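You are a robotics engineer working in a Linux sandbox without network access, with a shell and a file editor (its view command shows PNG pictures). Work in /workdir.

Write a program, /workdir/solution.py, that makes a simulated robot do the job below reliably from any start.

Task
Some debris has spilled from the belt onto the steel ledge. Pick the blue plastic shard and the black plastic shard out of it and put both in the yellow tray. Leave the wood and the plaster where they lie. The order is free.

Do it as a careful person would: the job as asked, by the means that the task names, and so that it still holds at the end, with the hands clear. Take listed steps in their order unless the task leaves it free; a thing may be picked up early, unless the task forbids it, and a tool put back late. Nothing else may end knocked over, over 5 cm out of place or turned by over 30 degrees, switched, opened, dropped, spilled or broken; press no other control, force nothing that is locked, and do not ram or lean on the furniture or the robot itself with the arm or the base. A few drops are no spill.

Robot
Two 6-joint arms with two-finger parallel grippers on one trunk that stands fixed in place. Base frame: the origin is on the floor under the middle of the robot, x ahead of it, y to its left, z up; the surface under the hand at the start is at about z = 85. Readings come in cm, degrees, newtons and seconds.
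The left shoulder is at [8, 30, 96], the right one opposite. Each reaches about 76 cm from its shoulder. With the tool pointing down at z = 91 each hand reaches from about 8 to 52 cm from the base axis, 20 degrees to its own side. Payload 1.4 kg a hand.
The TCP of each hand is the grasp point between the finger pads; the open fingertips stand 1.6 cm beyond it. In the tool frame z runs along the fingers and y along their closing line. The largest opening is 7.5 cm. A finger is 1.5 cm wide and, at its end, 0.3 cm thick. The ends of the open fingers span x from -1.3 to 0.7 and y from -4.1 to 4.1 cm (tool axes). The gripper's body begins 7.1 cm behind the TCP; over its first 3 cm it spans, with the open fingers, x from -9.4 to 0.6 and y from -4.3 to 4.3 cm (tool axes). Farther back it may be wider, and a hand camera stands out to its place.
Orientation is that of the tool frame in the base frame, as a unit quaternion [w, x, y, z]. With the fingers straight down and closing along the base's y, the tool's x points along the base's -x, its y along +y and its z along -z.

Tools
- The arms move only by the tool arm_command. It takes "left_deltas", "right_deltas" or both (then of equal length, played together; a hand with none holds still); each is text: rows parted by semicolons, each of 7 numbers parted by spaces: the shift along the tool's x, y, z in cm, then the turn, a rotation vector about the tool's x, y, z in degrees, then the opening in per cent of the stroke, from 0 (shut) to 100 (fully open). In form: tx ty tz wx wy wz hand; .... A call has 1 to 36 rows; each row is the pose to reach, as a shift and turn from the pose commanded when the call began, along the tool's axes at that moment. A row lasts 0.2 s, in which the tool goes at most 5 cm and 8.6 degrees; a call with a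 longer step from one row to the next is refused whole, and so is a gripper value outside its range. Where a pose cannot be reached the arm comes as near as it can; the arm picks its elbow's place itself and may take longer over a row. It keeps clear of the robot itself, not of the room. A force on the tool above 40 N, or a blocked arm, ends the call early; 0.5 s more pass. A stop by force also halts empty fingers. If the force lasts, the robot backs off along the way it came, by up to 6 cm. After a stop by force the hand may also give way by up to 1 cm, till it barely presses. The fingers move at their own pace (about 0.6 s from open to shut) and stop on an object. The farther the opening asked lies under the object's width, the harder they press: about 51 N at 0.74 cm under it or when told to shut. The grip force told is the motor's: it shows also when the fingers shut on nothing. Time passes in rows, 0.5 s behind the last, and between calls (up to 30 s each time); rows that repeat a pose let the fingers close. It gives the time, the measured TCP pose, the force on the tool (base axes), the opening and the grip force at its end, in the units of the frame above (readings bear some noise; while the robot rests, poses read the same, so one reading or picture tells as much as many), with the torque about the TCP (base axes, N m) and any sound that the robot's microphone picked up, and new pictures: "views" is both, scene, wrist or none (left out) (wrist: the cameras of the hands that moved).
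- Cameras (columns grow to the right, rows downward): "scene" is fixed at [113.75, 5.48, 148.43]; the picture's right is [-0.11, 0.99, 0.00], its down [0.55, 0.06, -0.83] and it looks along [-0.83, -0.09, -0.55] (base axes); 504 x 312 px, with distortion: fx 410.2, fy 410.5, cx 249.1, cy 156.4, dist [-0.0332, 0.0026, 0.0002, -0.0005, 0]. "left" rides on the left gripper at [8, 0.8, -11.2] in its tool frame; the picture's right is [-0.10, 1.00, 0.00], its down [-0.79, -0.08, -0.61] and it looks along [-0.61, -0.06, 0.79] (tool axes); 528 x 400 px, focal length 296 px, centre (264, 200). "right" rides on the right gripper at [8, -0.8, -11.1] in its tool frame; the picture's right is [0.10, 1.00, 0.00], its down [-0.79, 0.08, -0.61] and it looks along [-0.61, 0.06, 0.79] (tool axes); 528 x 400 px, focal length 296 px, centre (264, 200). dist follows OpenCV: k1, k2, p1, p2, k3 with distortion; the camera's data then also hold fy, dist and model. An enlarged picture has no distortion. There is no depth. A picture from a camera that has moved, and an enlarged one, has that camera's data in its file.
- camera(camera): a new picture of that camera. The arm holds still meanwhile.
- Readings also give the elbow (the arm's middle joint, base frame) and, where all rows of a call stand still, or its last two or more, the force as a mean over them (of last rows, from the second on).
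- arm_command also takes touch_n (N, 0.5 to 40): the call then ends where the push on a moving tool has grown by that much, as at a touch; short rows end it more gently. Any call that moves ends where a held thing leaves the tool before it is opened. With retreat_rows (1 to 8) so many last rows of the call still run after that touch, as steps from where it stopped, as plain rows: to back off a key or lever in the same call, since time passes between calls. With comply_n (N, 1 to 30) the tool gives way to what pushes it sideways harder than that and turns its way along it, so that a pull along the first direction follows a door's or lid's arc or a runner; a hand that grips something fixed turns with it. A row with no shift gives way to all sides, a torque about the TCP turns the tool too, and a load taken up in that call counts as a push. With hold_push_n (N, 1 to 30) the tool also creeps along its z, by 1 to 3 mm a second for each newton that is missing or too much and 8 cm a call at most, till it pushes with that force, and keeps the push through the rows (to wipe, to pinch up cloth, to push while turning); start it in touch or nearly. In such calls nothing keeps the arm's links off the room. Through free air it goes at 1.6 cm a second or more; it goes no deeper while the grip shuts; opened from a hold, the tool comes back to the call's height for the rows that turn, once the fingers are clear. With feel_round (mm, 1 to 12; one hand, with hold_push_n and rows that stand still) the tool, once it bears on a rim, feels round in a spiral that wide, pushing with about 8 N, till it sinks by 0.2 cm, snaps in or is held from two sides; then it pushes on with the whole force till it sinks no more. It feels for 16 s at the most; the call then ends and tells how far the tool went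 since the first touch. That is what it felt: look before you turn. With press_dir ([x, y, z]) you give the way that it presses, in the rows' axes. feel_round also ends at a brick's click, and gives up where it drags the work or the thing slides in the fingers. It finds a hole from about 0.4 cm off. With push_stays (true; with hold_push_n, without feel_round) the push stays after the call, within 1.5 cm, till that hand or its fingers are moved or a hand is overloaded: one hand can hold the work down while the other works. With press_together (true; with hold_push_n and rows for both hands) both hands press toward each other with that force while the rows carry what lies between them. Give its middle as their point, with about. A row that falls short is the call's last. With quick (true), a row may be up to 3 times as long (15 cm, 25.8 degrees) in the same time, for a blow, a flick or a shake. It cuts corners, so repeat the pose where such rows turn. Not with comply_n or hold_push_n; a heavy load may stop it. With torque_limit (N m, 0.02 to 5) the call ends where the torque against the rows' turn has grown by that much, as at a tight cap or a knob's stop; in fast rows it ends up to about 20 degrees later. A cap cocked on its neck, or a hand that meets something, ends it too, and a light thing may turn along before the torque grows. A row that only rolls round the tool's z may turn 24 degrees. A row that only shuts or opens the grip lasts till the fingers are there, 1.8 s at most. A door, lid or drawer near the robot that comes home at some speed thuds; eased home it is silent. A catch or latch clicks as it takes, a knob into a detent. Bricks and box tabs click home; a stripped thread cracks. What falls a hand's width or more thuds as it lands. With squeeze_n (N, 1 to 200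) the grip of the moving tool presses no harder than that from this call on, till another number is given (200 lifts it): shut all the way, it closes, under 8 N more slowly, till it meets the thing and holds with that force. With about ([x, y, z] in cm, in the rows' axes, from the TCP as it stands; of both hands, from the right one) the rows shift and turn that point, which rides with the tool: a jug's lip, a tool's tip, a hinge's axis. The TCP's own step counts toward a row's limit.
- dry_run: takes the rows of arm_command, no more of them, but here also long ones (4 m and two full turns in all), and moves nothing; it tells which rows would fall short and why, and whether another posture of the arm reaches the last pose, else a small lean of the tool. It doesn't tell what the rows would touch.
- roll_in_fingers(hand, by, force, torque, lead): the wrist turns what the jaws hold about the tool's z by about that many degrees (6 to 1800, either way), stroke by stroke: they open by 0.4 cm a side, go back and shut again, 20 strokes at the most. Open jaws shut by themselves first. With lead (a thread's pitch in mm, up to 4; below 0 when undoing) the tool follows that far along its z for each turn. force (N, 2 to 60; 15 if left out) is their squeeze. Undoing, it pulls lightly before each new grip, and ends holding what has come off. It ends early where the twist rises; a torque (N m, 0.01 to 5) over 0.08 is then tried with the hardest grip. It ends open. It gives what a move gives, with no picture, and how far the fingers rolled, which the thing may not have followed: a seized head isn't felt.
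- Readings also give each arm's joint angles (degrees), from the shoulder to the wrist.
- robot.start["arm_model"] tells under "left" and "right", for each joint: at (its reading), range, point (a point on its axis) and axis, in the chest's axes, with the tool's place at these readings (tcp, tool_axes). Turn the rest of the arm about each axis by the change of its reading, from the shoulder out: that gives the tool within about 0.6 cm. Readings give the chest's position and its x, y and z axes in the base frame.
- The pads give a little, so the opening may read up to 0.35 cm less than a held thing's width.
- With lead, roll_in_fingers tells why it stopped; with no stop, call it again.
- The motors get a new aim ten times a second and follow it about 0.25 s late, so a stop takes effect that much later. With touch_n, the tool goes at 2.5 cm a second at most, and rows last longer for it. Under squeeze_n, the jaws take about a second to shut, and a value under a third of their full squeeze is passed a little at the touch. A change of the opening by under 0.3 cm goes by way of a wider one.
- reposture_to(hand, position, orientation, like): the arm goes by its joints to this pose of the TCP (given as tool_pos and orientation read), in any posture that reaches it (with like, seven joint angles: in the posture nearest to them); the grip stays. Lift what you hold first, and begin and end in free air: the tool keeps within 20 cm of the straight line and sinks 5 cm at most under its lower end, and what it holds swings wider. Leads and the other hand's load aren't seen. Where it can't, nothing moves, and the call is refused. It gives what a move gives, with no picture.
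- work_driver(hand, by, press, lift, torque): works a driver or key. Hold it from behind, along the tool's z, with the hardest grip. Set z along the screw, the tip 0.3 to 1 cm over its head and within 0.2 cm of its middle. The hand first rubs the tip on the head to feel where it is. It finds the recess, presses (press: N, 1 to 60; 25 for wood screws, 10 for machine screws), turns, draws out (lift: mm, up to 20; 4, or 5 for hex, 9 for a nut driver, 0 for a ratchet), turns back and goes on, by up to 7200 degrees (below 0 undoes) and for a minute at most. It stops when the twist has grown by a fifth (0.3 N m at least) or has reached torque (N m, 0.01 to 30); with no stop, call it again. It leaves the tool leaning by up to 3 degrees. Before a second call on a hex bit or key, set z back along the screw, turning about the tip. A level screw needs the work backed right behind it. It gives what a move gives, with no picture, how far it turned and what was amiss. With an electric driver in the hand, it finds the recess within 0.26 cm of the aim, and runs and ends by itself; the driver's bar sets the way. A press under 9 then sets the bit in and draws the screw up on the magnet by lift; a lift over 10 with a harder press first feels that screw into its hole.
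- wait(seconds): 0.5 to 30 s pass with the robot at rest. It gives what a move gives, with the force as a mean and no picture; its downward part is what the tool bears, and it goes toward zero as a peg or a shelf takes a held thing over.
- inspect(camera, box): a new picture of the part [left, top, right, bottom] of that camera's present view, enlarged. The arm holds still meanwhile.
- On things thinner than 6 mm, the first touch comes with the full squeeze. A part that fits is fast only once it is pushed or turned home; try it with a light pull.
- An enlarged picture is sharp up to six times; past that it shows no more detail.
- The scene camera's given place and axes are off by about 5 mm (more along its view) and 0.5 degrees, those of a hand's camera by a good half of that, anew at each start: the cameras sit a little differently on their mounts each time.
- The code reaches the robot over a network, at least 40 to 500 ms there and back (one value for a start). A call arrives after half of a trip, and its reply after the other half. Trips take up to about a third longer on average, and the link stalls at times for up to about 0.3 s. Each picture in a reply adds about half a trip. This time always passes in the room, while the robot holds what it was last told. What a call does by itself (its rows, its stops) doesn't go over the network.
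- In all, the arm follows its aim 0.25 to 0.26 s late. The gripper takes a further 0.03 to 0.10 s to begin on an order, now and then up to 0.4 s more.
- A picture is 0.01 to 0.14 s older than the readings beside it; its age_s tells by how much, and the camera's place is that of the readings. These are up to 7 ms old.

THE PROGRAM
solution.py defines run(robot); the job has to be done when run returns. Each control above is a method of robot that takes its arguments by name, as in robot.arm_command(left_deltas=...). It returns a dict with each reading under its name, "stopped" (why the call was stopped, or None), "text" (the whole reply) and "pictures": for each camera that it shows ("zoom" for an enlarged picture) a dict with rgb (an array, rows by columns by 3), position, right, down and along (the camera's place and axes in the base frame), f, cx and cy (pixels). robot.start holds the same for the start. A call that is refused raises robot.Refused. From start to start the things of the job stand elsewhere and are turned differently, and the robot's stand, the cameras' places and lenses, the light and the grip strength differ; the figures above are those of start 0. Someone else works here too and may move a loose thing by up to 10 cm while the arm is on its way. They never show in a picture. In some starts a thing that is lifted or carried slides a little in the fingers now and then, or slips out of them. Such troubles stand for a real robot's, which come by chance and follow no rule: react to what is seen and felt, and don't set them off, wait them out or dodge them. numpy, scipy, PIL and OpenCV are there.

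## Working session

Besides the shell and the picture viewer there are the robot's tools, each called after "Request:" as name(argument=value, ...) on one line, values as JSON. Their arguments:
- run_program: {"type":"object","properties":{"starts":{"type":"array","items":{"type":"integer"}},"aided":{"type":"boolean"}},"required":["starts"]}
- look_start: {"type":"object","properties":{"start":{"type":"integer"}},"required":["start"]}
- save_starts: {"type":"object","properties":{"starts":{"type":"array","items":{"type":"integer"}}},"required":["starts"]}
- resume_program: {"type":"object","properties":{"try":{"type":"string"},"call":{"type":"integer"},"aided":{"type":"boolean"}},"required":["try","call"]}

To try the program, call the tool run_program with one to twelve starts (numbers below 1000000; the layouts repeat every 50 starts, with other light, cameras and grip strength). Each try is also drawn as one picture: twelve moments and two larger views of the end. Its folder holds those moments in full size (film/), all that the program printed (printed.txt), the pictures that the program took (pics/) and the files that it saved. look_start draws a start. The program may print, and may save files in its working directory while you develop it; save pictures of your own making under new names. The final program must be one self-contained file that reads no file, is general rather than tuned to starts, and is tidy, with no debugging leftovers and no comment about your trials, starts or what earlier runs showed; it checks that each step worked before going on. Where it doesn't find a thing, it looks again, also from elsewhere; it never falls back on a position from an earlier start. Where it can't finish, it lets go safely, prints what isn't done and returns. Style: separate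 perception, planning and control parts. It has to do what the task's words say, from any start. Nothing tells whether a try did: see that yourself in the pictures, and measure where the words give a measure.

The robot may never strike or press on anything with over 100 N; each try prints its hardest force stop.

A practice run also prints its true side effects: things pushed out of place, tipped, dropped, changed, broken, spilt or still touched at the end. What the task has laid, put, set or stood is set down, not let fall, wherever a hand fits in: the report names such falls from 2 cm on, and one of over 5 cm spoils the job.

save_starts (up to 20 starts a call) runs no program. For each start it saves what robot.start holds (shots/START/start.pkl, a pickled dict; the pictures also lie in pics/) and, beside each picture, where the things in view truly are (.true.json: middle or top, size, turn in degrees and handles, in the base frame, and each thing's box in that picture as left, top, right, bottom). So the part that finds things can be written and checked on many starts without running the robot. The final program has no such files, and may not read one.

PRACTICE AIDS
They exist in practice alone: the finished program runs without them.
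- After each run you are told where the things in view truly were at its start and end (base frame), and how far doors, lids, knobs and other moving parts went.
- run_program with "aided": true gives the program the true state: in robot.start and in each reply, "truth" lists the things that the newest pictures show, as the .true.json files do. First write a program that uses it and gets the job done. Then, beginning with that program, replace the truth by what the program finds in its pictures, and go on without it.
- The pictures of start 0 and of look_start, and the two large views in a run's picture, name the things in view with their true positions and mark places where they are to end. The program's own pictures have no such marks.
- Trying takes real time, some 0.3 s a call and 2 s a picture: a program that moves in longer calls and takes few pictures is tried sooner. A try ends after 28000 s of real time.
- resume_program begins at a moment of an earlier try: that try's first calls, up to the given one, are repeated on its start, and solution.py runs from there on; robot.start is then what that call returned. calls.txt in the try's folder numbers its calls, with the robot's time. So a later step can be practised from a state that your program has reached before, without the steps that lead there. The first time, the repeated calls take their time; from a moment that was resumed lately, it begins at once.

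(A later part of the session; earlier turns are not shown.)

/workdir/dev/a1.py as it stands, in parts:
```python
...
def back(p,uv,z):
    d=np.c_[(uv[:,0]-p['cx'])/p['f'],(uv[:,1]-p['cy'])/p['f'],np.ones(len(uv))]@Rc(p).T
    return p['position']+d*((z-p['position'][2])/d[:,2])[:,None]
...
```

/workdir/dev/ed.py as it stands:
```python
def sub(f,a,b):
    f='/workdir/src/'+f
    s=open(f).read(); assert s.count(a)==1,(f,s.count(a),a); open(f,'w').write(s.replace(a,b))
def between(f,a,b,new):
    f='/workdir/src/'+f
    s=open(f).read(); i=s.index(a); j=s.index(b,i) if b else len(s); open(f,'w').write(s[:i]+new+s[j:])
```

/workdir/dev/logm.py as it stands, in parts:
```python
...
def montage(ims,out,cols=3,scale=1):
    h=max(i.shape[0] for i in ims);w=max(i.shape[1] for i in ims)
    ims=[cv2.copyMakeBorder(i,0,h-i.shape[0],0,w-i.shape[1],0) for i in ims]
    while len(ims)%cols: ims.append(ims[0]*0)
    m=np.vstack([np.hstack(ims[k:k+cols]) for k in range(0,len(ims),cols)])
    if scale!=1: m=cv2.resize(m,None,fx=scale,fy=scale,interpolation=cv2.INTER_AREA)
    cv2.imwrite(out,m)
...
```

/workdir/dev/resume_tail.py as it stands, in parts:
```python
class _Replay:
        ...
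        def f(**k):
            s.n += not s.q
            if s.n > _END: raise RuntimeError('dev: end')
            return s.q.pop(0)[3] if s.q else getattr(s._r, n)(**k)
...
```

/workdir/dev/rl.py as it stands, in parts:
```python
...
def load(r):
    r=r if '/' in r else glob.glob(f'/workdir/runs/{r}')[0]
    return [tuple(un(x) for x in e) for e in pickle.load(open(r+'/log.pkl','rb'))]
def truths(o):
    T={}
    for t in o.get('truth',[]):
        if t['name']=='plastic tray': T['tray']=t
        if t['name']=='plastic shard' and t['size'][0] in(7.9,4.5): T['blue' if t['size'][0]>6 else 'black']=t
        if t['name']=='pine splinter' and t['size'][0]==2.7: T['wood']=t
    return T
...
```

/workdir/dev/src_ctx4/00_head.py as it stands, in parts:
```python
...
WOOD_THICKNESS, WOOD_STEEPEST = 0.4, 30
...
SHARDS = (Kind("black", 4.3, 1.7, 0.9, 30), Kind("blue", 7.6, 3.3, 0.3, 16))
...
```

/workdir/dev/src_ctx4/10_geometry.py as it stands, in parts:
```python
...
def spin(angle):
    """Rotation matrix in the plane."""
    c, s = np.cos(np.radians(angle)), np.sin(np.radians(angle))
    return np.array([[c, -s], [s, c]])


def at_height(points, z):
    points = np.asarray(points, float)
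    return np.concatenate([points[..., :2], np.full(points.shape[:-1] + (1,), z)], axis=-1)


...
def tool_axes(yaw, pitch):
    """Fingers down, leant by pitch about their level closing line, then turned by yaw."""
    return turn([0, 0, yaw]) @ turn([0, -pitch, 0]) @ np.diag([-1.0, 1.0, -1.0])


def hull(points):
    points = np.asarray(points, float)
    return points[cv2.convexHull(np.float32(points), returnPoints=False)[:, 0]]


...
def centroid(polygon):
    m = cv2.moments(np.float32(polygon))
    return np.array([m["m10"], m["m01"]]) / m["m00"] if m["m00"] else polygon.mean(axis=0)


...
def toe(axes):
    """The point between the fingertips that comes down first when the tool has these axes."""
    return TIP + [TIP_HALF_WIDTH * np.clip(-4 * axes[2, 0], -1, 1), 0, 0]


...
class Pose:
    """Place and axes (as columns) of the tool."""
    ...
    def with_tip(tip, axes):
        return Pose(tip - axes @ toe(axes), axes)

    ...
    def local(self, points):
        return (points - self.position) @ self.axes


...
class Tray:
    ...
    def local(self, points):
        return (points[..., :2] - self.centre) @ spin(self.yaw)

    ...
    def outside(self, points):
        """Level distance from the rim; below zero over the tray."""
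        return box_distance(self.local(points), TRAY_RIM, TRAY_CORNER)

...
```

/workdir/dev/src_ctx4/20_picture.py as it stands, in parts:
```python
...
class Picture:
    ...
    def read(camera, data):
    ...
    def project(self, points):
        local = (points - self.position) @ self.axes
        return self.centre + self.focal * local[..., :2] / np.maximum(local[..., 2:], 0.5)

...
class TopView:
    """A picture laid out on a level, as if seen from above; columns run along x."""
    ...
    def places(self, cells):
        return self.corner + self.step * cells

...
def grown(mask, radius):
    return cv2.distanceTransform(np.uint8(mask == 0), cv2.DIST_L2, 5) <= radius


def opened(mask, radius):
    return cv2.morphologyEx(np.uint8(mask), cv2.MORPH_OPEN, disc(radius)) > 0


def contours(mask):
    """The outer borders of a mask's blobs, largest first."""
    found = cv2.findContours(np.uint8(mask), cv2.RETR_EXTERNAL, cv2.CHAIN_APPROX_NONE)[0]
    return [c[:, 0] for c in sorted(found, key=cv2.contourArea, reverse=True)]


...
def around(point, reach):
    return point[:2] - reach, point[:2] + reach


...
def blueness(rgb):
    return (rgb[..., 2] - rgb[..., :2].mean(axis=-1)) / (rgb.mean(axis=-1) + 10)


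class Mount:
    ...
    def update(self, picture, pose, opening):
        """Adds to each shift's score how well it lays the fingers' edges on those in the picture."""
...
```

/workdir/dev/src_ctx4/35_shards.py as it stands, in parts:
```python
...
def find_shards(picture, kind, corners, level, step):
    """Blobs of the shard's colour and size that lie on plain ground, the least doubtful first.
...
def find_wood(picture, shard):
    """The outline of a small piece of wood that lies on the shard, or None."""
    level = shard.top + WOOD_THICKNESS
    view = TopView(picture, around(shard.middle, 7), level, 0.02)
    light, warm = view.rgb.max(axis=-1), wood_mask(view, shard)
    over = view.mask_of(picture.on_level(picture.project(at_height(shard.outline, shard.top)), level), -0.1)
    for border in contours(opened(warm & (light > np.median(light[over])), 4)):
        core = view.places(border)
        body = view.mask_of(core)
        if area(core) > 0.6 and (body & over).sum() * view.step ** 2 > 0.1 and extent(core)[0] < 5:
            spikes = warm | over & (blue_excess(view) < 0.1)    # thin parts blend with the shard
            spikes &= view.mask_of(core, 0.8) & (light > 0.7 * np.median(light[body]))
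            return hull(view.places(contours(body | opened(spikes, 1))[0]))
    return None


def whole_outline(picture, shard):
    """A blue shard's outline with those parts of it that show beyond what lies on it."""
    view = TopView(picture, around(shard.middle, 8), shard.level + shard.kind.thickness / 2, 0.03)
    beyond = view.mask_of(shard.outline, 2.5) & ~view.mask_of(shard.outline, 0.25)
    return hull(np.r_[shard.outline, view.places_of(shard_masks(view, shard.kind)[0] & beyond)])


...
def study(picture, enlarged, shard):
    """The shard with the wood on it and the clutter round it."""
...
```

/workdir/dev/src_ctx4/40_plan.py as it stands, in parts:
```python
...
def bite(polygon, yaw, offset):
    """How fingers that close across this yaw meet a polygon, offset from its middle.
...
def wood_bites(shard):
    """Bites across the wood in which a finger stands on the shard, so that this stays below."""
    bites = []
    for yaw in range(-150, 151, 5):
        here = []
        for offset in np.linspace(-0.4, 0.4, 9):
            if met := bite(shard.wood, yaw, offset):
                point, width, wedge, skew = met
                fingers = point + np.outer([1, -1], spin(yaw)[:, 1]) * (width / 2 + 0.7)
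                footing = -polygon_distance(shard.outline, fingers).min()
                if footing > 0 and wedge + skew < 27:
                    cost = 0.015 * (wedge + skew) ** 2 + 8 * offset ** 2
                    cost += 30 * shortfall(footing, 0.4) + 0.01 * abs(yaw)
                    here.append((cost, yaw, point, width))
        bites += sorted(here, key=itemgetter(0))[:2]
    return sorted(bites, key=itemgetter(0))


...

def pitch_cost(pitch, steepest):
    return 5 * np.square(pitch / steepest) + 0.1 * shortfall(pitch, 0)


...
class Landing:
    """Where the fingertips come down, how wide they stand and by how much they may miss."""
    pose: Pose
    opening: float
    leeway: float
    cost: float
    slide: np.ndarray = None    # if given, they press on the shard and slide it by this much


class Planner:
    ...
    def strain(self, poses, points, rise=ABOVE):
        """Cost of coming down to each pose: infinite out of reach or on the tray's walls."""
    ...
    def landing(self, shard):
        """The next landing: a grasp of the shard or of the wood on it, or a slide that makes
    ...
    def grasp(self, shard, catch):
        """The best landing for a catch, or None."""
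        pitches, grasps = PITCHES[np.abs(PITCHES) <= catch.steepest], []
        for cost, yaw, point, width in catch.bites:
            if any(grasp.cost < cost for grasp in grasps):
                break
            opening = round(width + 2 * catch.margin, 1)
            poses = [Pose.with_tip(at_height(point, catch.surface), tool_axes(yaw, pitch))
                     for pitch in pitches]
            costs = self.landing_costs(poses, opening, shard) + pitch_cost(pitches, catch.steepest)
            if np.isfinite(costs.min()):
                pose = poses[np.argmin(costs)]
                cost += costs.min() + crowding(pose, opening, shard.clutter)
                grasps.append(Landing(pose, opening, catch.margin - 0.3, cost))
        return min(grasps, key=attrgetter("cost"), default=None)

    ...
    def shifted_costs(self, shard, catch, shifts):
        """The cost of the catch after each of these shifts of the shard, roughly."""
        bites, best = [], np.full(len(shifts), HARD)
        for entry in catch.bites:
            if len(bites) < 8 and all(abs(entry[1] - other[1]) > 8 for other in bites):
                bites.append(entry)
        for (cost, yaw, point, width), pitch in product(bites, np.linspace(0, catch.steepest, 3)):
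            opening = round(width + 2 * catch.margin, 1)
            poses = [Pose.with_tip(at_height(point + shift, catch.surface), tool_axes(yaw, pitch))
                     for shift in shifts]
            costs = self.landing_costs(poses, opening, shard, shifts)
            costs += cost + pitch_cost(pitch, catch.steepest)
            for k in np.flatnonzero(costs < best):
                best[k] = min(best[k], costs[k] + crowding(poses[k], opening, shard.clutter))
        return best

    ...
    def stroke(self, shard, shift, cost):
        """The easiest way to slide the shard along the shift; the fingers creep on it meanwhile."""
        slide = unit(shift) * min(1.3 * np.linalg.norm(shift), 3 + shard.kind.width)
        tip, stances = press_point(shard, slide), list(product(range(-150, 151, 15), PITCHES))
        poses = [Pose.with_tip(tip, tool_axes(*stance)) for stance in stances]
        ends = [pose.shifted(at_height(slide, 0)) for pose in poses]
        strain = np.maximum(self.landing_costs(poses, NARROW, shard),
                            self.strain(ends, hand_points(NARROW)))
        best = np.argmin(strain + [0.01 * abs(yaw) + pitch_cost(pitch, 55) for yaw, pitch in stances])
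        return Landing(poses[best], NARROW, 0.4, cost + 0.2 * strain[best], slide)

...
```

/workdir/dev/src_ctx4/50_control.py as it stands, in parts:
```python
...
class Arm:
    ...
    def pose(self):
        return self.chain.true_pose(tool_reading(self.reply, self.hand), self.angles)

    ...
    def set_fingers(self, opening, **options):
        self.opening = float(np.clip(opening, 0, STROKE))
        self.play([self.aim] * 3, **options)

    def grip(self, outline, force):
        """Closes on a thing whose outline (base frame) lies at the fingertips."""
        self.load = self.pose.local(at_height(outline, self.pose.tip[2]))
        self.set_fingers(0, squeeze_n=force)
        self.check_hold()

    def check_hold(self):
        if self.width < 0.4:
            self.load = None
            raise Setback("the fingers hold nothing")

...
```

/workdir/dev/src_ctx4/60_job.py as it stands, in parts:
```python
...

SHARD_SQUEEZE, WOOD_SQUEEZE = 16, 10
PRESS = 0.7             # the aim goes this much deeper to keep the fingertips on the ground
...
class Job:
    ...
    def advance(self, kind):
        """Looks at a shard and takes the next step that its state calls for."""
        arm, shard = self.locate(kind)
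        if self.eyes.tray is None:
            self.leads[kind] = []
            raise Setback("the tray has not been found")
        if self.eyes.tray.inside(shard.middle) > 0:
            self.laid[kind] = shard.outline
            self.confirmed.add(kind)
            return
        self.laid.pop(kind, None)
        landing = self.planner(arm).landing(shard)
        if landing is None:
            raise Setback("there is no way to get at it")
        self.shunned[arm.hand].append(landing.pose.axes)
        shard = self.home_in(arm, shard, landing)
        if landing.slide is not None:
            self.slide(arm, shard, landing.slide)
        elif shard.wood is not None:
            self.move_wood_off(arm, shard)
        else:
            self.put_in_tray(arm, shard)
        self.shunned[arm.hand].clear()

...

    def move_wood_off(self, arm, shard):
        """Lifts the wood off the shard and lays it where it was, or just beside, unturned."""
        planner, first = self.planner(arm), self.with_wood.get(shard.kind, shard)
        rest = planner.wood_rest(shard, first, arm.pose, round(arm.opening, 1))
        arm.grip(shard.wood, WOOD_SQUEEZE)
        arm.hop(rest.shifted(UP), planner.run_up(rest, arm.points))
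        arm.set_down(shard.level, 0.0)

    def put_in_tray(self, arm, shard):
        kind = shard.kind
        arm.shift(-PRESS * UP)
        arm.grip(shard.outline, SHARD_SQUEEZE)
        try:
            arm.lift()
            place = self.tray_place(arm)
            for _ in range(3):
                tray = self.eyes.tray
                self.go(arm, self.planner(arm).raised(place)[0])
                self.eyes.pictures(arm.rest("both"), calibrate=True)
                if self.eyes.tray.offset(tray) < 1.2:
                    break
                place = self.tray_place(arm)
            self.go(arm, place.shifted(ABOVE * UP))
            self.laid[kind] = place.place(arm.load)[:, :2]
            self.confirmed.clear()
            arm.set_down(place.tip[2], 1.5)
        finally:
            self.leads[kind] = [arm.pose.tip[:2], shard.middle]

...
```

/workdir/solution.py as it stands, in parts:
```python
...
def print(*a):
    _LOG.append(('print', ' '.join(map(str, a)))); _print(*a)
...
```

View /workdir/dev/m1.png

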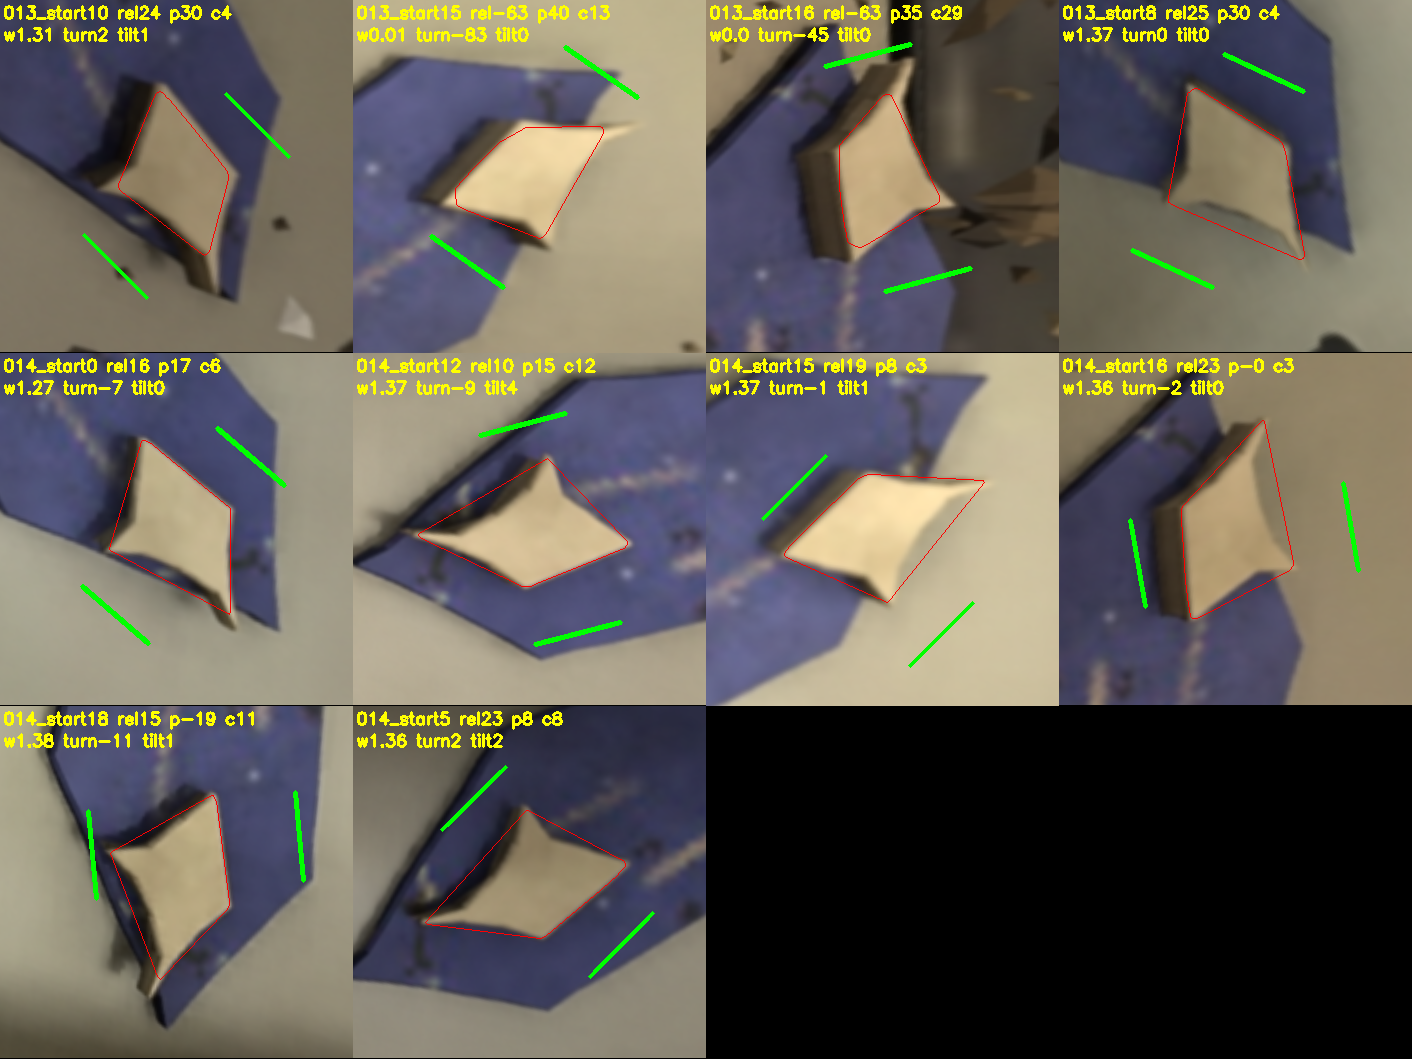

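```bash
cd /workdir && cat > dev/exp_wood.py <<'E'
import numpy as np
from scipy.spatial.transform import Rotation
def run(robot):
    h='left'; o=robot.start
    def R(o):
        w,x,y,z=o[h+'_orientation']; return Rotation.from_quat([x,y,z,w]).as_matrix()
    A=R(o)
    def mv(d,op,n=3,**k):
        dd=A.T@np.array(d,float)
        rows=[np.r_[dd*s,0,0,0,op/7.5*100] for s in np.r_[np.linspace(0,1,n+1)[1:],1]]
        o=robot.arm_command(left_deltas=';'.join(' '.join(f'{v:.3f}' for v in r) for r in rows),**k)
        tip=np.array(o[h+'_tool_pos'])+R(o)@[0.65,0,1.6]
        b=[(t['centre'],t['yaw'],t.get('tilt')) for t in o.get('truth',[]) if t['name']=='pine splinter' and t['size'][0]==2.7]
        print(d,op,tip.round(2),'w',o[h+'_width'],o[h+'_gripper_force'],(o['stopped'] or '')[30:60],*(b[0] if b else []))
        return o
    mv([0,0,0],0,2,squeeze_n=SQ)
    mv([0,0,0],0,2)
    mv([0,0,2],0,3); mv([-3,-1,0],0,4); mv([3,1,0],0,4); mv([-3,-1,0],0,4); mv([0,0,-2],0,4)
E
(cat dev/exp_wood.py; echo SQ=3) > solution.py
```

```text
(no output)
```

Request:
resume_program(try="014_start12", call=73, aided=true)

```text
start 12: the program ran to its end; ended at 210 s after 7 calls; force stops 0; side effects: chip batten is still touched; picture: runs/016_start12/film.png
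truly, at the start (base frame, cm): plastic shard middle [54.4, 21.4, 85.1], turned -167.0 degrees; plastic tray middle [50.0, 0.5, 88.7], turned 89.0 degrees; plastic shard middle [59.8, -34.9, 85.4], turned -136.0 degrees; pine stick middle [49.0, 31.0, 85.4], turned -50.0 degrees; chipboard chip middle [50.0, -35.8, 85.4], turned -90.0 degrees; pine splinter middle [52.3, 21.3, 85.5], turned -174.0 degrees; plywood chip middle [64.0, -38.9, 85.6], turned -90.0 degrees; pine splinter middle [80.7, 17.8, 85.3], turned -48.0 degrees; weathered offcut middle [83.9, -26.8, 85.7], turned -136.0 degrees; plaster lump middle [84.1, -26.0, 86.9], turned -62.0 degrees; weathered splinter middle [82.0, -44.3, 86.5], turned -117.0 degrees
truly, at the end (base frame, cm): plastic shard middle [56.9, 24.5, 85.1], turned -166.0 degrees; plastic tray middle [50.0, 0.5, 88.7], turned 89.0 degrees; pine splinter middle [51.9, 22.7, 85.5], turned 175.0 degrees; pine stick middle [49.0, 31.0, 85.4], turned -50.0 degrees; small plasterboard piece middle [64.0, 34.0, 85.4], turned -90.0 degrees; chipboard chip middle [50.0, -35.8, 85.4], turned -90.0 degrees; pine splinter middle [80.7, 17.8, 85.3], turned -48.0 degrees; pine splinter middle [80.8, 10.0, 85.3], turned -34.0 degrees; plywood chip middle [64.0, -38.9, 85.6], turned -90.0 degrees; plastic trim piece middle [93.2, 18.8, 86.8], turned -30.0 degrees; weathered splinter middle [83.7, 49.5, 85.3], turned -63.0 degrees; plaster lump middle [82.4, -5.8, 85.6], turned -47.0 degrees; pine lath middle [93.8, 16.6, 85.6], turned -28.0 degrees; plastic trim piece middle [94.0, 11.6, 86.3], turned -14.0 degrees; pine splinter middle [96.1, 25.8, 86.6], turned -21.0 degrees
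[0, 0, 0] 0 [55.44 23.54 85.5 ] w 1.41 2.6  [54.9, 23.6, 85.5] 176.0 0
[0, 0, 0] 0 [55.44 23.54 85.5 ] w 1.41 2.4  [54.9, 23.6, 85.5] 176.0 0
[0, 0, 2] 0 [55.38 23.56 87.22] w 1.41 2.6  [54.9, 23.6, 87.2] 176.0 0
[-3, -1, 0] 0 [52.22 22.7  86.94] w 1.4 1.4  [51.6, 22.8, 86.9] 175.0 0
[3, 1, 0] 0 [55.43 23.27 87.94] w 1.4 2.1  [54.8, 23.1, 87.9] 176.0 2
[-3, -1, 0] 0 [52.28 22.66 87.04] w 1.4 2.8  [51.7, 22.8, 87.0] 175.0 0
[0, 0, -2] 0 [52.47 22.58 85.58] w 1.4 2.6  [51.9, 22.7, 85.5] 175.0 1
```

```bash
cd /workdir && cat > /tmp/e1.py <<'E'
exec(open('/workdir/dev/ed.py').read())
sub('40_plan.py','''                if footing > 0 and wedge + skew < 27:
                    cost = 0.015 * (wedge + skew) ** 2 + 8 * offset ** 2
''','''                if footing > 0 and wedge + skew < 18:
                    cost = 0.02 * wedge ** 2 + 0.06 * skew ** 2 + 15 * offset ** 2
''')
sub('40_plan.py','''def pitch_cost(pitch, steepest):''','''def biting(point, level, yaw, pitch):
    """The pose that brings the pads to a bite. Leaning pads touch a little beyond their toe."""
    tip = point - 0.3 * np.sign(pitch) * spin(yaw)[:, 0]
    return Pose.with_tip(at_height(tip, level), tool_axes(yaw, pitch))


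def pitch_cost(pitch, steepest):''')
sub('40_plan.py','''            poses = [Pose.with_tip(at_height(point, catch.surface), tool_axes(yaw, pitch))
                     for pitch in pitches]
''','''            poses = [biting(point, catch.surface, yaw, pitch) for pitch in pitches]
''')
sub('40_plan.py','''            poses = [Pose.with_tip(at_height(point + shift, catch.surface), tool_axes(yaw, pitch))
                     for shift in shifts]
''','''            poses = [biting(point + shift, catch.surface, yaw, pitch) for shift in shifts]
''')
sub('40_plan.py','Landing(pose, opening, catch.margin - 0.3, cost)','Landing(pose, opening, catch.margin - 0.35, cost, width)')
sub('40_plan.py','''    cost: float
    slide: np.ndarray = None    # if given, they press on the shard and slide it by this much
''','''    cost: float
    width: float = None         # of what they are to grip
    slide: np.ndarray = None    # or else they press on the shard and slide it by this much
''')
sub('40_plan.py','cost + 0.2 * strain[best], slide)','cost + 0.2 * strain[best], slide=slide)')
between('50_control.py','    def grip(self','    def check_hold','''    def grip(self, outline, width, force):
        """Closes on a thing of this width whose outline (base frame) lies at the fingertips.

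        A small thing would shoot out of a fast, hard grip. So the squeeze starts low and rises
        to the force, or further while the ground holds the fingers back.
        """
        self.load = self.pose.local(at_height(outline, self.pose.tip[2]))
        for squeeze in (4, 7.5, 11, 16):
            self.set_fingers(0, squeeze_n=squeeze)
            if squeeze >= force and self.width < width + 0.15:
                break
        self.check_hold()

''')
sub('60_job.py','SHARD_SQUEEZE, WOOD_SQUEEZE = 16, 10','SHARD_SQUEEZE, WOOD_SQUEEZE = 16, 4')
sub('60_job.py','self.move_wood_off(arm, shard)','self.move_wood_off(arm, shard, landing.width)')
sub('60_job.py','self.put_in_tray(arm, shard)','self.put_in_tray(arm, shard, landing.width)')
sub('60_job.py','def move_wood_off(self, arm, shard):','def move_wood_off(self, arm, shard, width):')
sub('60_job.py','def put_in_tray(self, arm, shard):','def put_in_tray(self, arm, shard, width):')
sub('60_job.py','arm.grip(shard.wood, WOOD_SQUEEZE)','arm.grip(shard.wood, width, WOOD_SQUEEZE)')
sub('60_job.py','arm.grip(shard.outline, SHARD_SQUEEZE)','arm.grip(shard.outline, width, SHARD_SQUEEZE)')
E
python3 /tmp/e1.py; cat dev/t17.py; cat > dev/t19.py <<'E'
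__name__='x'; exec(open('/workdir/dev/rl.py').read())
for r in sorted(sum((glob.glob(f'/workdir/runs/{p}*') for p in sys.argv[1:]),[])):
    L=load(r); T={}
    for e in L:
        if e[0]=='call': T.update(truths(e[3]))
        if e[0]=='study' and e[2].wood is not None:
            sh=e[2]; bs=wood_bites(sh)
            print(r.split('/')[-1],[(round(c,1),round((y-T['wood']['yaw']+90)%180-90),round(w,2)) for c,y,p,w in bs if 0<=y<180 or y<-30][:12:2])
E
python3 dev/t19.py 014
```

```text
# planner on logged sightings: simulate the steps
__name__='x'; exec(open('/workdir/dev/rl.py').read())
def yp(p): return f"y{np.degrees(np.arctan2(-p.axes[0,1],p.axes[1,1])):.0f}p{np.degrees(np.arcsin(-p.axes[2,0])):.0f}r{np.degrees(np.arcsin(p.axes[2,1])):.0f}"
def dense(P): return rim_of(hull(P),20)[0]
def simulate(pl,sh):
    out=''; first=sh; t0=time.time()
    for n in range(8):
        g=pl.landing(sh)
        if g is None: return out+' NONE'
        if g.slide is not None:
            out+=f' SLIDE{g.slide.round(0)}{yp(g.pose)}c{g.cost:.0f}'; sh=replace(sh,outline=sh.outline+.75*g.slide,wood=None if sh.wood is None else sh.wood+.75*g.slide)
        elif sh.wood is not None:
            try: r=pl.wood_rest(sh,first,g.pose,g.opening)
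            except Setback as s: return out+f' wood {yp(g.pose)} {s}'
            w=sh.wood+(r.tip-g.pose.tip)[:2]; out+=f' wood {yp(g.pose)}c{g.cost:.0f} rest {yp(r)} off{np.linalg.norm(centroid(w)-centroid(first.wood)):.1f}'; sh=replace(sh,wood=None,clutter=np.r_[sh.clutter,dense(w)])
        else: return out+f' grasp {yp(g.pose)}c{g.cost:.0f} {time.time()-t0:.0f}s'
    return out+' LOOP'
if __name__=='x' and 't17' in sys.argv[0]:
  for r in sorted(sum((glob.glob(f'/workdir/runs/{a}*') for a in sys.argv[1:]),[])):
    L=load(r); done=set()
    for e in L:
        if e[0]=='study': last=e
        if e[0]=='>home_in' and e[1][1].kind not in done:
            h,sh,g,state=e[1]; done.add(sh.kind); p,z,s0=last[1]; k=[k for k in SHARDS if k.colour==sh.kind.colour][0]
            sh=study(p,z,find_shards(p,k,around(s0.middle,15),85,.05)[0]); ch=Chain(L[0][3],h); ch.error=state[Tracker.SLOTS[h]]
            print(r[-7:],k.colour,simulate(Planner(ch,Tray(state[:2],state[2]),[]),sh),flush=True)
014_start0 [(0.6, 20, 1.29), (1.7, 20, 1.35), (1.7, 20, 1.29), (2.4, 25, 1.34), (2.8, 20, 1.35), (3.0, 10, 1.39)]
014_start0 [(0.6, 17, 1.29), (1.2, 22, 1.34), (1.6, 17, 1.29), (2.3, 22, 1.34), (2.4, 17, 1.36), (3.0, 12, 1.37)]
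014_start12 [(1.1, 24, 1.41), (1.8, 19, 1.39), (2.2, 14, 1.39), (2.5, 9, 1.42), (3.3, 24, 1.39), (3.9, 29, 1.43)]
014_start12 [(0.9, 20, 1.4), (1.7, 25, 1.4), (2.0, 15, 1.41), (2.3, 10, 1.4), (3.3, 25, 1.42), (4.6, -65, 1.83)]
014_start15 [(0.8, 17, 1.18), (1.4, 22, 1.21), (1.7, 17, 1.18), (2.2, 22, 1.24), (2.5, 27, 1.25), (2.8, 7, 1.31)]
014_start15 [(1.2, 23, 1.35), (1.5, 18, 1.34), (1.9, 13, 1.34), (2.3, 18, 1.34), (2.5, 8, 1.38), (2.6, 13, 1.39)]
014_start15 [(1.2, 19, 1.36), (1.5, 24, 1.36), (1.8, 24, 1.36), (2.2, 9, 1.38), (2.3, 24, 1.36), (2.6, 24, 1.36)]
014_start16 [(1.9, 19, 1.2), (2.1, 19, 1.2), (2.2, 19, 1.22), (2.4, 14, 1.25), (2.5, 14, 1.25), (3.3, 24, 1.23)]
014_start16 [(3.7, -61, 1.61), (5.6, 49, 1.46), (7.8, 19, 1.2), (8.7, 24, 1.26), (9.6, 29, 1.29), (9.8, 14, 1.24)]
014_start16 [(1.8, 21, 1.2), (2.0, 16, 1.2), (2.6, 26, 1.24), (2.9, 26, 1.24), (3.2, 21, 1.26), (3.2, 11, 1.23)]
014_start16 [(1.5, 23, 1.36), (1.7, 23, 1.36), (2.3, 18, 1.35), (2.6, 13, 1.36), (2.9, 23, 1.36), (3.0, 13, 1.39)]
014_start18 [(1.1, 15, 1.33), (1.2, 15, 1.33), (1.8, 25, 1.38), (2.1, 25, 1.38), (2.2, 10, 1.36), (2.5, 20, 1.38)]
014_start5 [(1.0, 22, 1.4), (1.8, 17, 1.36), (2.0, 12, 1.41), (2.1, 17, 1.4), (2.5, 22, 1.38), (2.8, 17, 1.36)]
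014_start5 [(1.1, 23, 1.36), (1.6, 23, 1.35), (2.0, 23, 1.36), (2.2, 13, 1.31), (2.5, 13, 1.36), (2.7, 18, 1.35)]
014_start5 [(2.8, 18, 1.32), (3.2, 23, 1.35), (3.8, 23, 1.36), (4.1, 23, 1.35), (4.5, 13, 1.36), (5.1, 28, 1.41)]
```

```bash
cd /workdir && cat > /tmp/e2.py <<'E'
exec(open('/workdir/dev/ed.py').read())
sub('50_control.py','self.width < width + 0.15','self.width < width + 0.35')
sub('35_shards.py','''            return hull(view.places(contours(body | opened(spikes, 1))[0]))''','''            return view.places(contours(body | opened(spikes, 1))[0][::4])''')
sub('35_shards.py','''def whole_outline(picture, shard):''','''def match_wood(picture, wood, level, reach, angles):
    """Fits the known border of the wood's light top to the picture, near where it is expected.

    Gives the move that takes the border there, as a function, or None if nothing fits.
    """
    middle = centroid(wood)
    view = TopView(picture, around(middle, reach + 2), level + WOOD_THICKNESS, 0.05)
    light = cv2.GaussianBlur(np.log(view.rgb[..., :2].mean(axis=-1) + 15), (0, 0), 0.7)
    slope = np.array(np.gradient(light, view.step))
    slope *= ~grown(~view.seen, 3) / (np.hypot(*slope) + 0.4)
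    fits = []
    for angle in angles:
        stamp = np.zeros((101, 101), np.float32)
        corners = 50 + (wood - middle) @ spin(angle).T / view.step
        cv2.fillPoly(stamp, [np.int32(16 * corners)], 1, shift=4)
        edges = np.gradient(cv2.GaussianBlur(stamp, (0, 0), 1))
        scores = sum(cv2.filter2D(part, -1, edge) for part, edge in zip(slope, edges))
        _, best, _, cell = cv2.minMaxLoc(scores / np.hypot(*edges).sum())
        fits.append((best, angle, view.places(np.array(cell))))
    best, angle, place = max(fits, key=itemgetter(0))
    if DEBUG: return fits
    return None if best < 0.45 else lambda points: (points - middle) @ spin(angle).T + place


def whole_outline(picture, shard):''')
E
python3 /tmp/e2.py; cat > dev/t20.py <<'E'
__name__='x'; exec(open('/workdir/dev/rl.py').read())
DEBUG=True; ims=[]
for r in sorted(sum((glob.glob(f'/workdir/runs/{p}*') for p in sys.argv[1:]),[])):
    L=load(r); T={}; first=None; n=0
    for e in L:
        if e[0]=='call': T.update(truths(e[3])); n=e[4]
        if e[0]=='study' and e[2].kind.colour=='blue':
            p,z,s0=e[1]
            if e[2].wood is not None and first is None:
                sh=study(p,z,find_shards(p,SHARDS[1],around(s0.middle,15),85,.05)[0]); first=(sh.wood,T['wood'])
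                assert sh.wood is not None
            elif e[2].wood is None and first is not None and Tray(np.array(T['tray']['centre'][:2]),T['tray']['yaw']).outside(e[2].middle)>0:
                t=time.time(); fits=match_wood(p,first[0],85,12,range(0,360,6)); t=time.time()-t
                b,a,pl=max(fits,key=itemgetter(0)); ta=(T['wood']['yaw']-first[1]['yaw'])%360; tp=np.subtract(T['wood']['centre'],first[1]['centre'])[:2]
                other=max(f[0] for f in fits if np.linalg.norm(f[2]-pl)>1 or abs((f[1]-a+180)%360-180)>30)
                mir=max(f[0] for f in match_wood(p,first[0]*[1,-1]+[0,2*centroid(first[0])[1]],85,12,range(0,360,6)))
                print(r.split('/')[-1],n,f'score {b:.2f} other {other:.2f} mirror {mir:.2f} angle {a} true {ta:.0f} tilt {T["wood"].get("tilt")}',(pl-centroid(first[0])).round(1),tp.round(1),f'{t:.1f}s')
                im=p.rgb[...,::-1].copy(); w=(first[0]-centroid(first[0]))@spin(a).T+pl; q=p.project(at_height(w,85.4)); c=np.int32(q.mean(0)); 
                im=cv2.resize(cv2.getRectSubPix(im,(120,90),tuple(map(float,c))),None,fx=3,fy=3); cv2.polylines(im,[np.int32((q-c+[59.5,44.5])*3+1)],True,(0,0,255),1); cv2.putText(im,f'{r[-7:]} {b:.2f}',(3,18),0,.6,(0,255,255),2); ims.append(im)
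montage(ims[:16],'/workdir/dev/m1.png',4)
E
python3 dev/t20.py 013 014
```

```text
013_start10 66 score 0.68 other 0.53 mirror 0.56 angle 0 true 2 tilt 0 [-1.6 -2. ] [-1.7 -2. ] 6.6s
013_start10 87 score 0.70 other 0.55 mirror 0.59 angle 0 true 2 tilt 0 [-1.4 -2.1] [-1.7 -2. ] 6.3s
013_start15 69 score 0.54 other 0.52 mirror 0.57 angle 348 true 277 tilt 0 [9.6 3.2] [12.8 -5.8] 6.8s
013_start15 74 score 0.52 other 0.50 mirror 0.51 angle 156 true 277 tilt 0 [13.2 13.3] [12.8 -5.8] 6.8s
013_start15 79 score 0.54 other 0.49 mirror 0.53 angle 348 true 277 tilt 0 [ 8.8 11.1] [12.8 -5.8] 6.9s
013_start15 84 score 0.51 other 0.51 mirror 0.52 angle 168 true 277 tilt 0 [10.7 10.1] [12.8 -5.8] 6.7s
013_start15 89 score 0.51 other 0.49 mirror 0.53 angle 348 true 277 tilt 0 [9.6 3.2] [12.8 -5.8] 6.5s
013_start15 94 score 0.52 other 0.50 mirror 0.53 angle 348 true 277 tilt 0 [ 8.7 11.1] [12.8 -5.8] 6.4s
013_start15 99 score 0.53 other 0.52 mirror 0.52 angle 348 true 277 tilt 0 [ 7.9 10.7] [12.8 -5.8] 6.1s
013_start15 104 score 0.52 other 0.51 mirror 0.53 angle 348 true 277 tilt 0 [ 8.4 10.9] [12.8 -5.8] 6.6s
013_start15 109 score 0.53 other 0.52 mirror 0.52 angle 324 true 277 tilt 0 [8.1 8.8] [12.8 -5.8] 6.2s
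013_start15 114 score 0.51 other 0.51 mirror 0.50 angle 210 true 277 tilt 0 [7.9 8.6] [12.8 -5.8] 6.7s
013_start15 119 score 0.53 other 0.51 mirror 0.55 angle 210 true 277 tilt 0 [8.  8.7] [12.8 -5.8] 6.9s
013_start15 124 score 0.53 other 0.53 mirror 0.51 angle 222 true 277 tilt 0 [7.7 8.6] [12.8 -5.8] 6.4s
013_start15 129 score 0.52 other 0.51 mirror 0.54 angle 222 true 277 tilt 0 [7.9 8.7] [12.8 -5.8] 7.0s
013_start16 121 score 0.83 other 0.69 mirror 0.72 angle 312 true 312 tilt 0 [3.2 0.8] [2.7 0.8] 6.0s
013_start16 154 score 0.82 other 0.70 mirror 0.73 angle 312 true 311 tilt 0 [3.2 1.4] [2.8 0.9] 6.6s
013_start8 70 score 0.63 other 0.45 mirror 0.50 angle 0 true 0 tilt 0 [2.7 1.1] [3.4 0.8] 6.5s
014_start0 87 score 0.58 other 0.40 mirror 0.44 angle 354 true 355 tilt 0 [-0.5  1.6] [-0.5  1.7] 6.6s
014_start12 79 score 0.38 other 0.37 mirror 0.39 angle 234 true 88 tilt 0 [11.4  9.2] [-2.4  5.2] 6.6s
014_start15 106 score 0.52 other 0.49 mirror 0.53 angle 354 true 9 tilt 0 [12.2  8.1] [-0.5  0.1] 6.1s
014_start16 154 score 0.65 other 0.61 mirror 0.58 angle 0 true 2 tilt 0 [-1.5 -0.5] [-1.8 -0.7] 6.6s
014_start18 106 score 0.57 other 0.42 mirror 0.47 angle 348 true 349 tilt 0 [-2.5  0.1] [-2.6  0.1] 5.9s
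014_start18 122 score 0.53 other 0.43 mirror 0.47 angle 348 true 349 tilt 0 [-2.4  0.1] [-2.6  0.1] 6.7s
014_start18 141 score 0.64 other 0.44 mirror 0.53 angle 348 true 349 tilt 0 [-2.3  0. ] [-2.6  0.1] 6.9s
014_start5 118 score 0.65 other 0.50 mirror 0.53 angle 354 true 355 tilt 0 [ 0.2 -0.2] [ 0.1 -0.1] 6.9s
```

View /workdir/dev/m1.png

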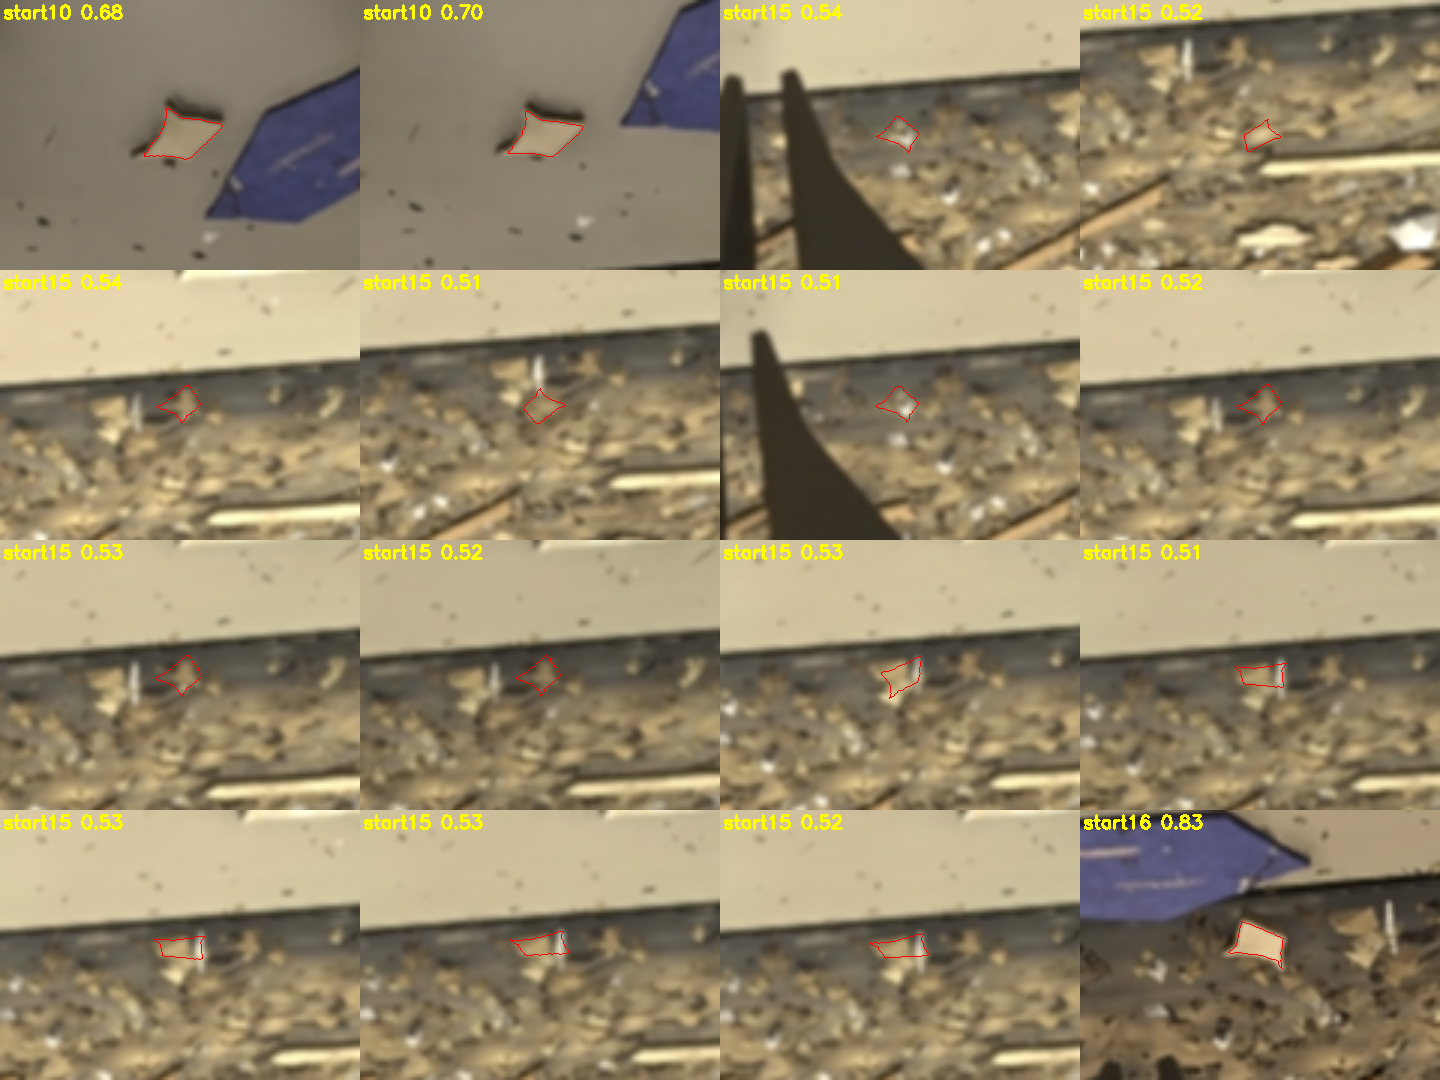

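```bash
cd /workdir && cat > /tmp/e3.py <<'E'
exec(open('/workdir/dev/ed.py').read())
sub('35_shards.py','''    fits = []
    for angle in angles:
        stamp''','''    busy = cv2.GaussianBlur(np.hypot(*slope), (0, 0), 1.2 / view.step)     # anything fits the belt
    fits = []
    for angle in angles:
        stamp''')
sub('35_shards.py','cv2.minMaxLoc(scores / np.hypot(*edges).sum())','cv2.minMaxLoc(scores / np.hypot(*edges).sum() - 0.6 * busy)')
sub('35_shards.py','level + WOOD_THICKNESS, 0.05)\n    light = cv2.GaussianBlur(np.log(view.rgb[..., :2].mean(axis=-1) + 15), (0, 0), 0.7)\n    slope = np.array(np.gradient(light, view.step))','level + WOOD_THICKNESS, 0.06)\n    light = np.log(view.rgb[..., 0] + 15) - blueness(view.rgb)\n    slope = np.array(np.gradient(cv2.GaussianBlur(light, (0, 0), 0.8), view.step))')
sub('35_shards.py','np.zeros((101, 101), np.float32)','np.zeros((71, 71), np.float32)')
sub('35_shards.py','corners = 50 +','corners = 35 +')
E
python3 /tmp/e3.py; sed -i "s/elif e\[2\].wood is None and first is not None and/elif e[2].wood is None and first is not None and not (r.endswith('013_start15') and n>80) and/" dev/t20.py; sed -i "s/q=p.project(at_height(w,85.4)); c=np.int32(q.mean(0));/q=p.project(at_height(w,85.4)); c=np.int32(p.project(at_height(centroid(first[0])+tp,85.4)));/" dev/t20.py; python3 dev/t20.py 013 014
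```

```text
013_start10 66 score 0.48 other 0.31 mirror 0.39 angle 0 true 2 tilt 0 [-1.6 -2. ] [-1.7 -2. ] 3.5s
013_start10 87 score 0.52 other 0.36 mirror 0.44 angle 0 true 2 tilt 0 [-1.5 -2.1] [-1.7 -2. ] 3.5s
013_start15 69 score 0.24 other 0.24 mirror 0.25 angle 348 true 277 tilt 0 [ 8.7 11.1] [12.8 -5.8] 3.7s
013_start15 74 score 0.22 other 0.20 mirror 0.22 angle 18 true 277 tilt 0 [ 8.1 11.3] [12.8 -5.8] 3.5s
013_start15 79 score 0.26 other 0.21 mirror 0.25 angle 348 true 277 tilt 0 [ 8.8 11.2] [12.8 -5.8] 3.5s
013_start16 121 score 0.47 other 0.35 mirror 0.38 angle 312 true 312 tilt 0 [3.2 0.8] [2.7 0.8] 3.6s
013_start16 154 score 0.46 other 0.36 mirror 0.39 angle 312 true 311 tilt 0 [3.2 1.4] [2.8 0.9] 3.6s
013_start8 70 score 0.47 other 0.31 mirror 0.38 angle 0 true 0 tilt 0 [2.7 1.1] [3.4 0.8] 3.6s
014_start0 87 score 0.48 other 0.29 mirror 0.36 angle 354 true 355 tilt 0 [-0.6  1.5] [-0.5  1.7] 3.5s
014_start12 79 score 0.23 other 0.21 mirror 0.23 angle 150 true 88 tilt 0 [ 0.4 -9. ] [-2.4  5.2] 3.5s
014_start15 106 score 0.25 other 0.24 mirror 0.33 angle 90 true 9 tilt 0 [-12.6   7.7] [-0.5  0.1] 4.2s
014_start16 154 score 0.44 other 0.37 mirror 0.35 angle 0 true 2 tilt 0 [-1.5 -0.6] [-1.8 -0.7] 3.5s
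014_start18 106 score 0.41 other 0.23 mirror 0.29 angle 348 true 349 tilt 0 [-2.5  0. ] [-2.6  0.1] 4.0s
014_start18 122 score 0.43 other 0.30 mirror 0.33 angle 348 true 349 tilt 0 [-2.4  0. ] [-2.6  0.1] 3.7s
014_start18 141 score 0.49 other 0.31 mirror 0.37 angle 348 true 349 tilt 0 [-2.3  0. ] [-2.6  0.1] 4.1s
014_start5 118 score 0.49 other 0.35 mirror 0.36 angle 354 true 355 tilt 0 [ 0.2 -0.2] [ 0.1 -0.1] 3.6s
```

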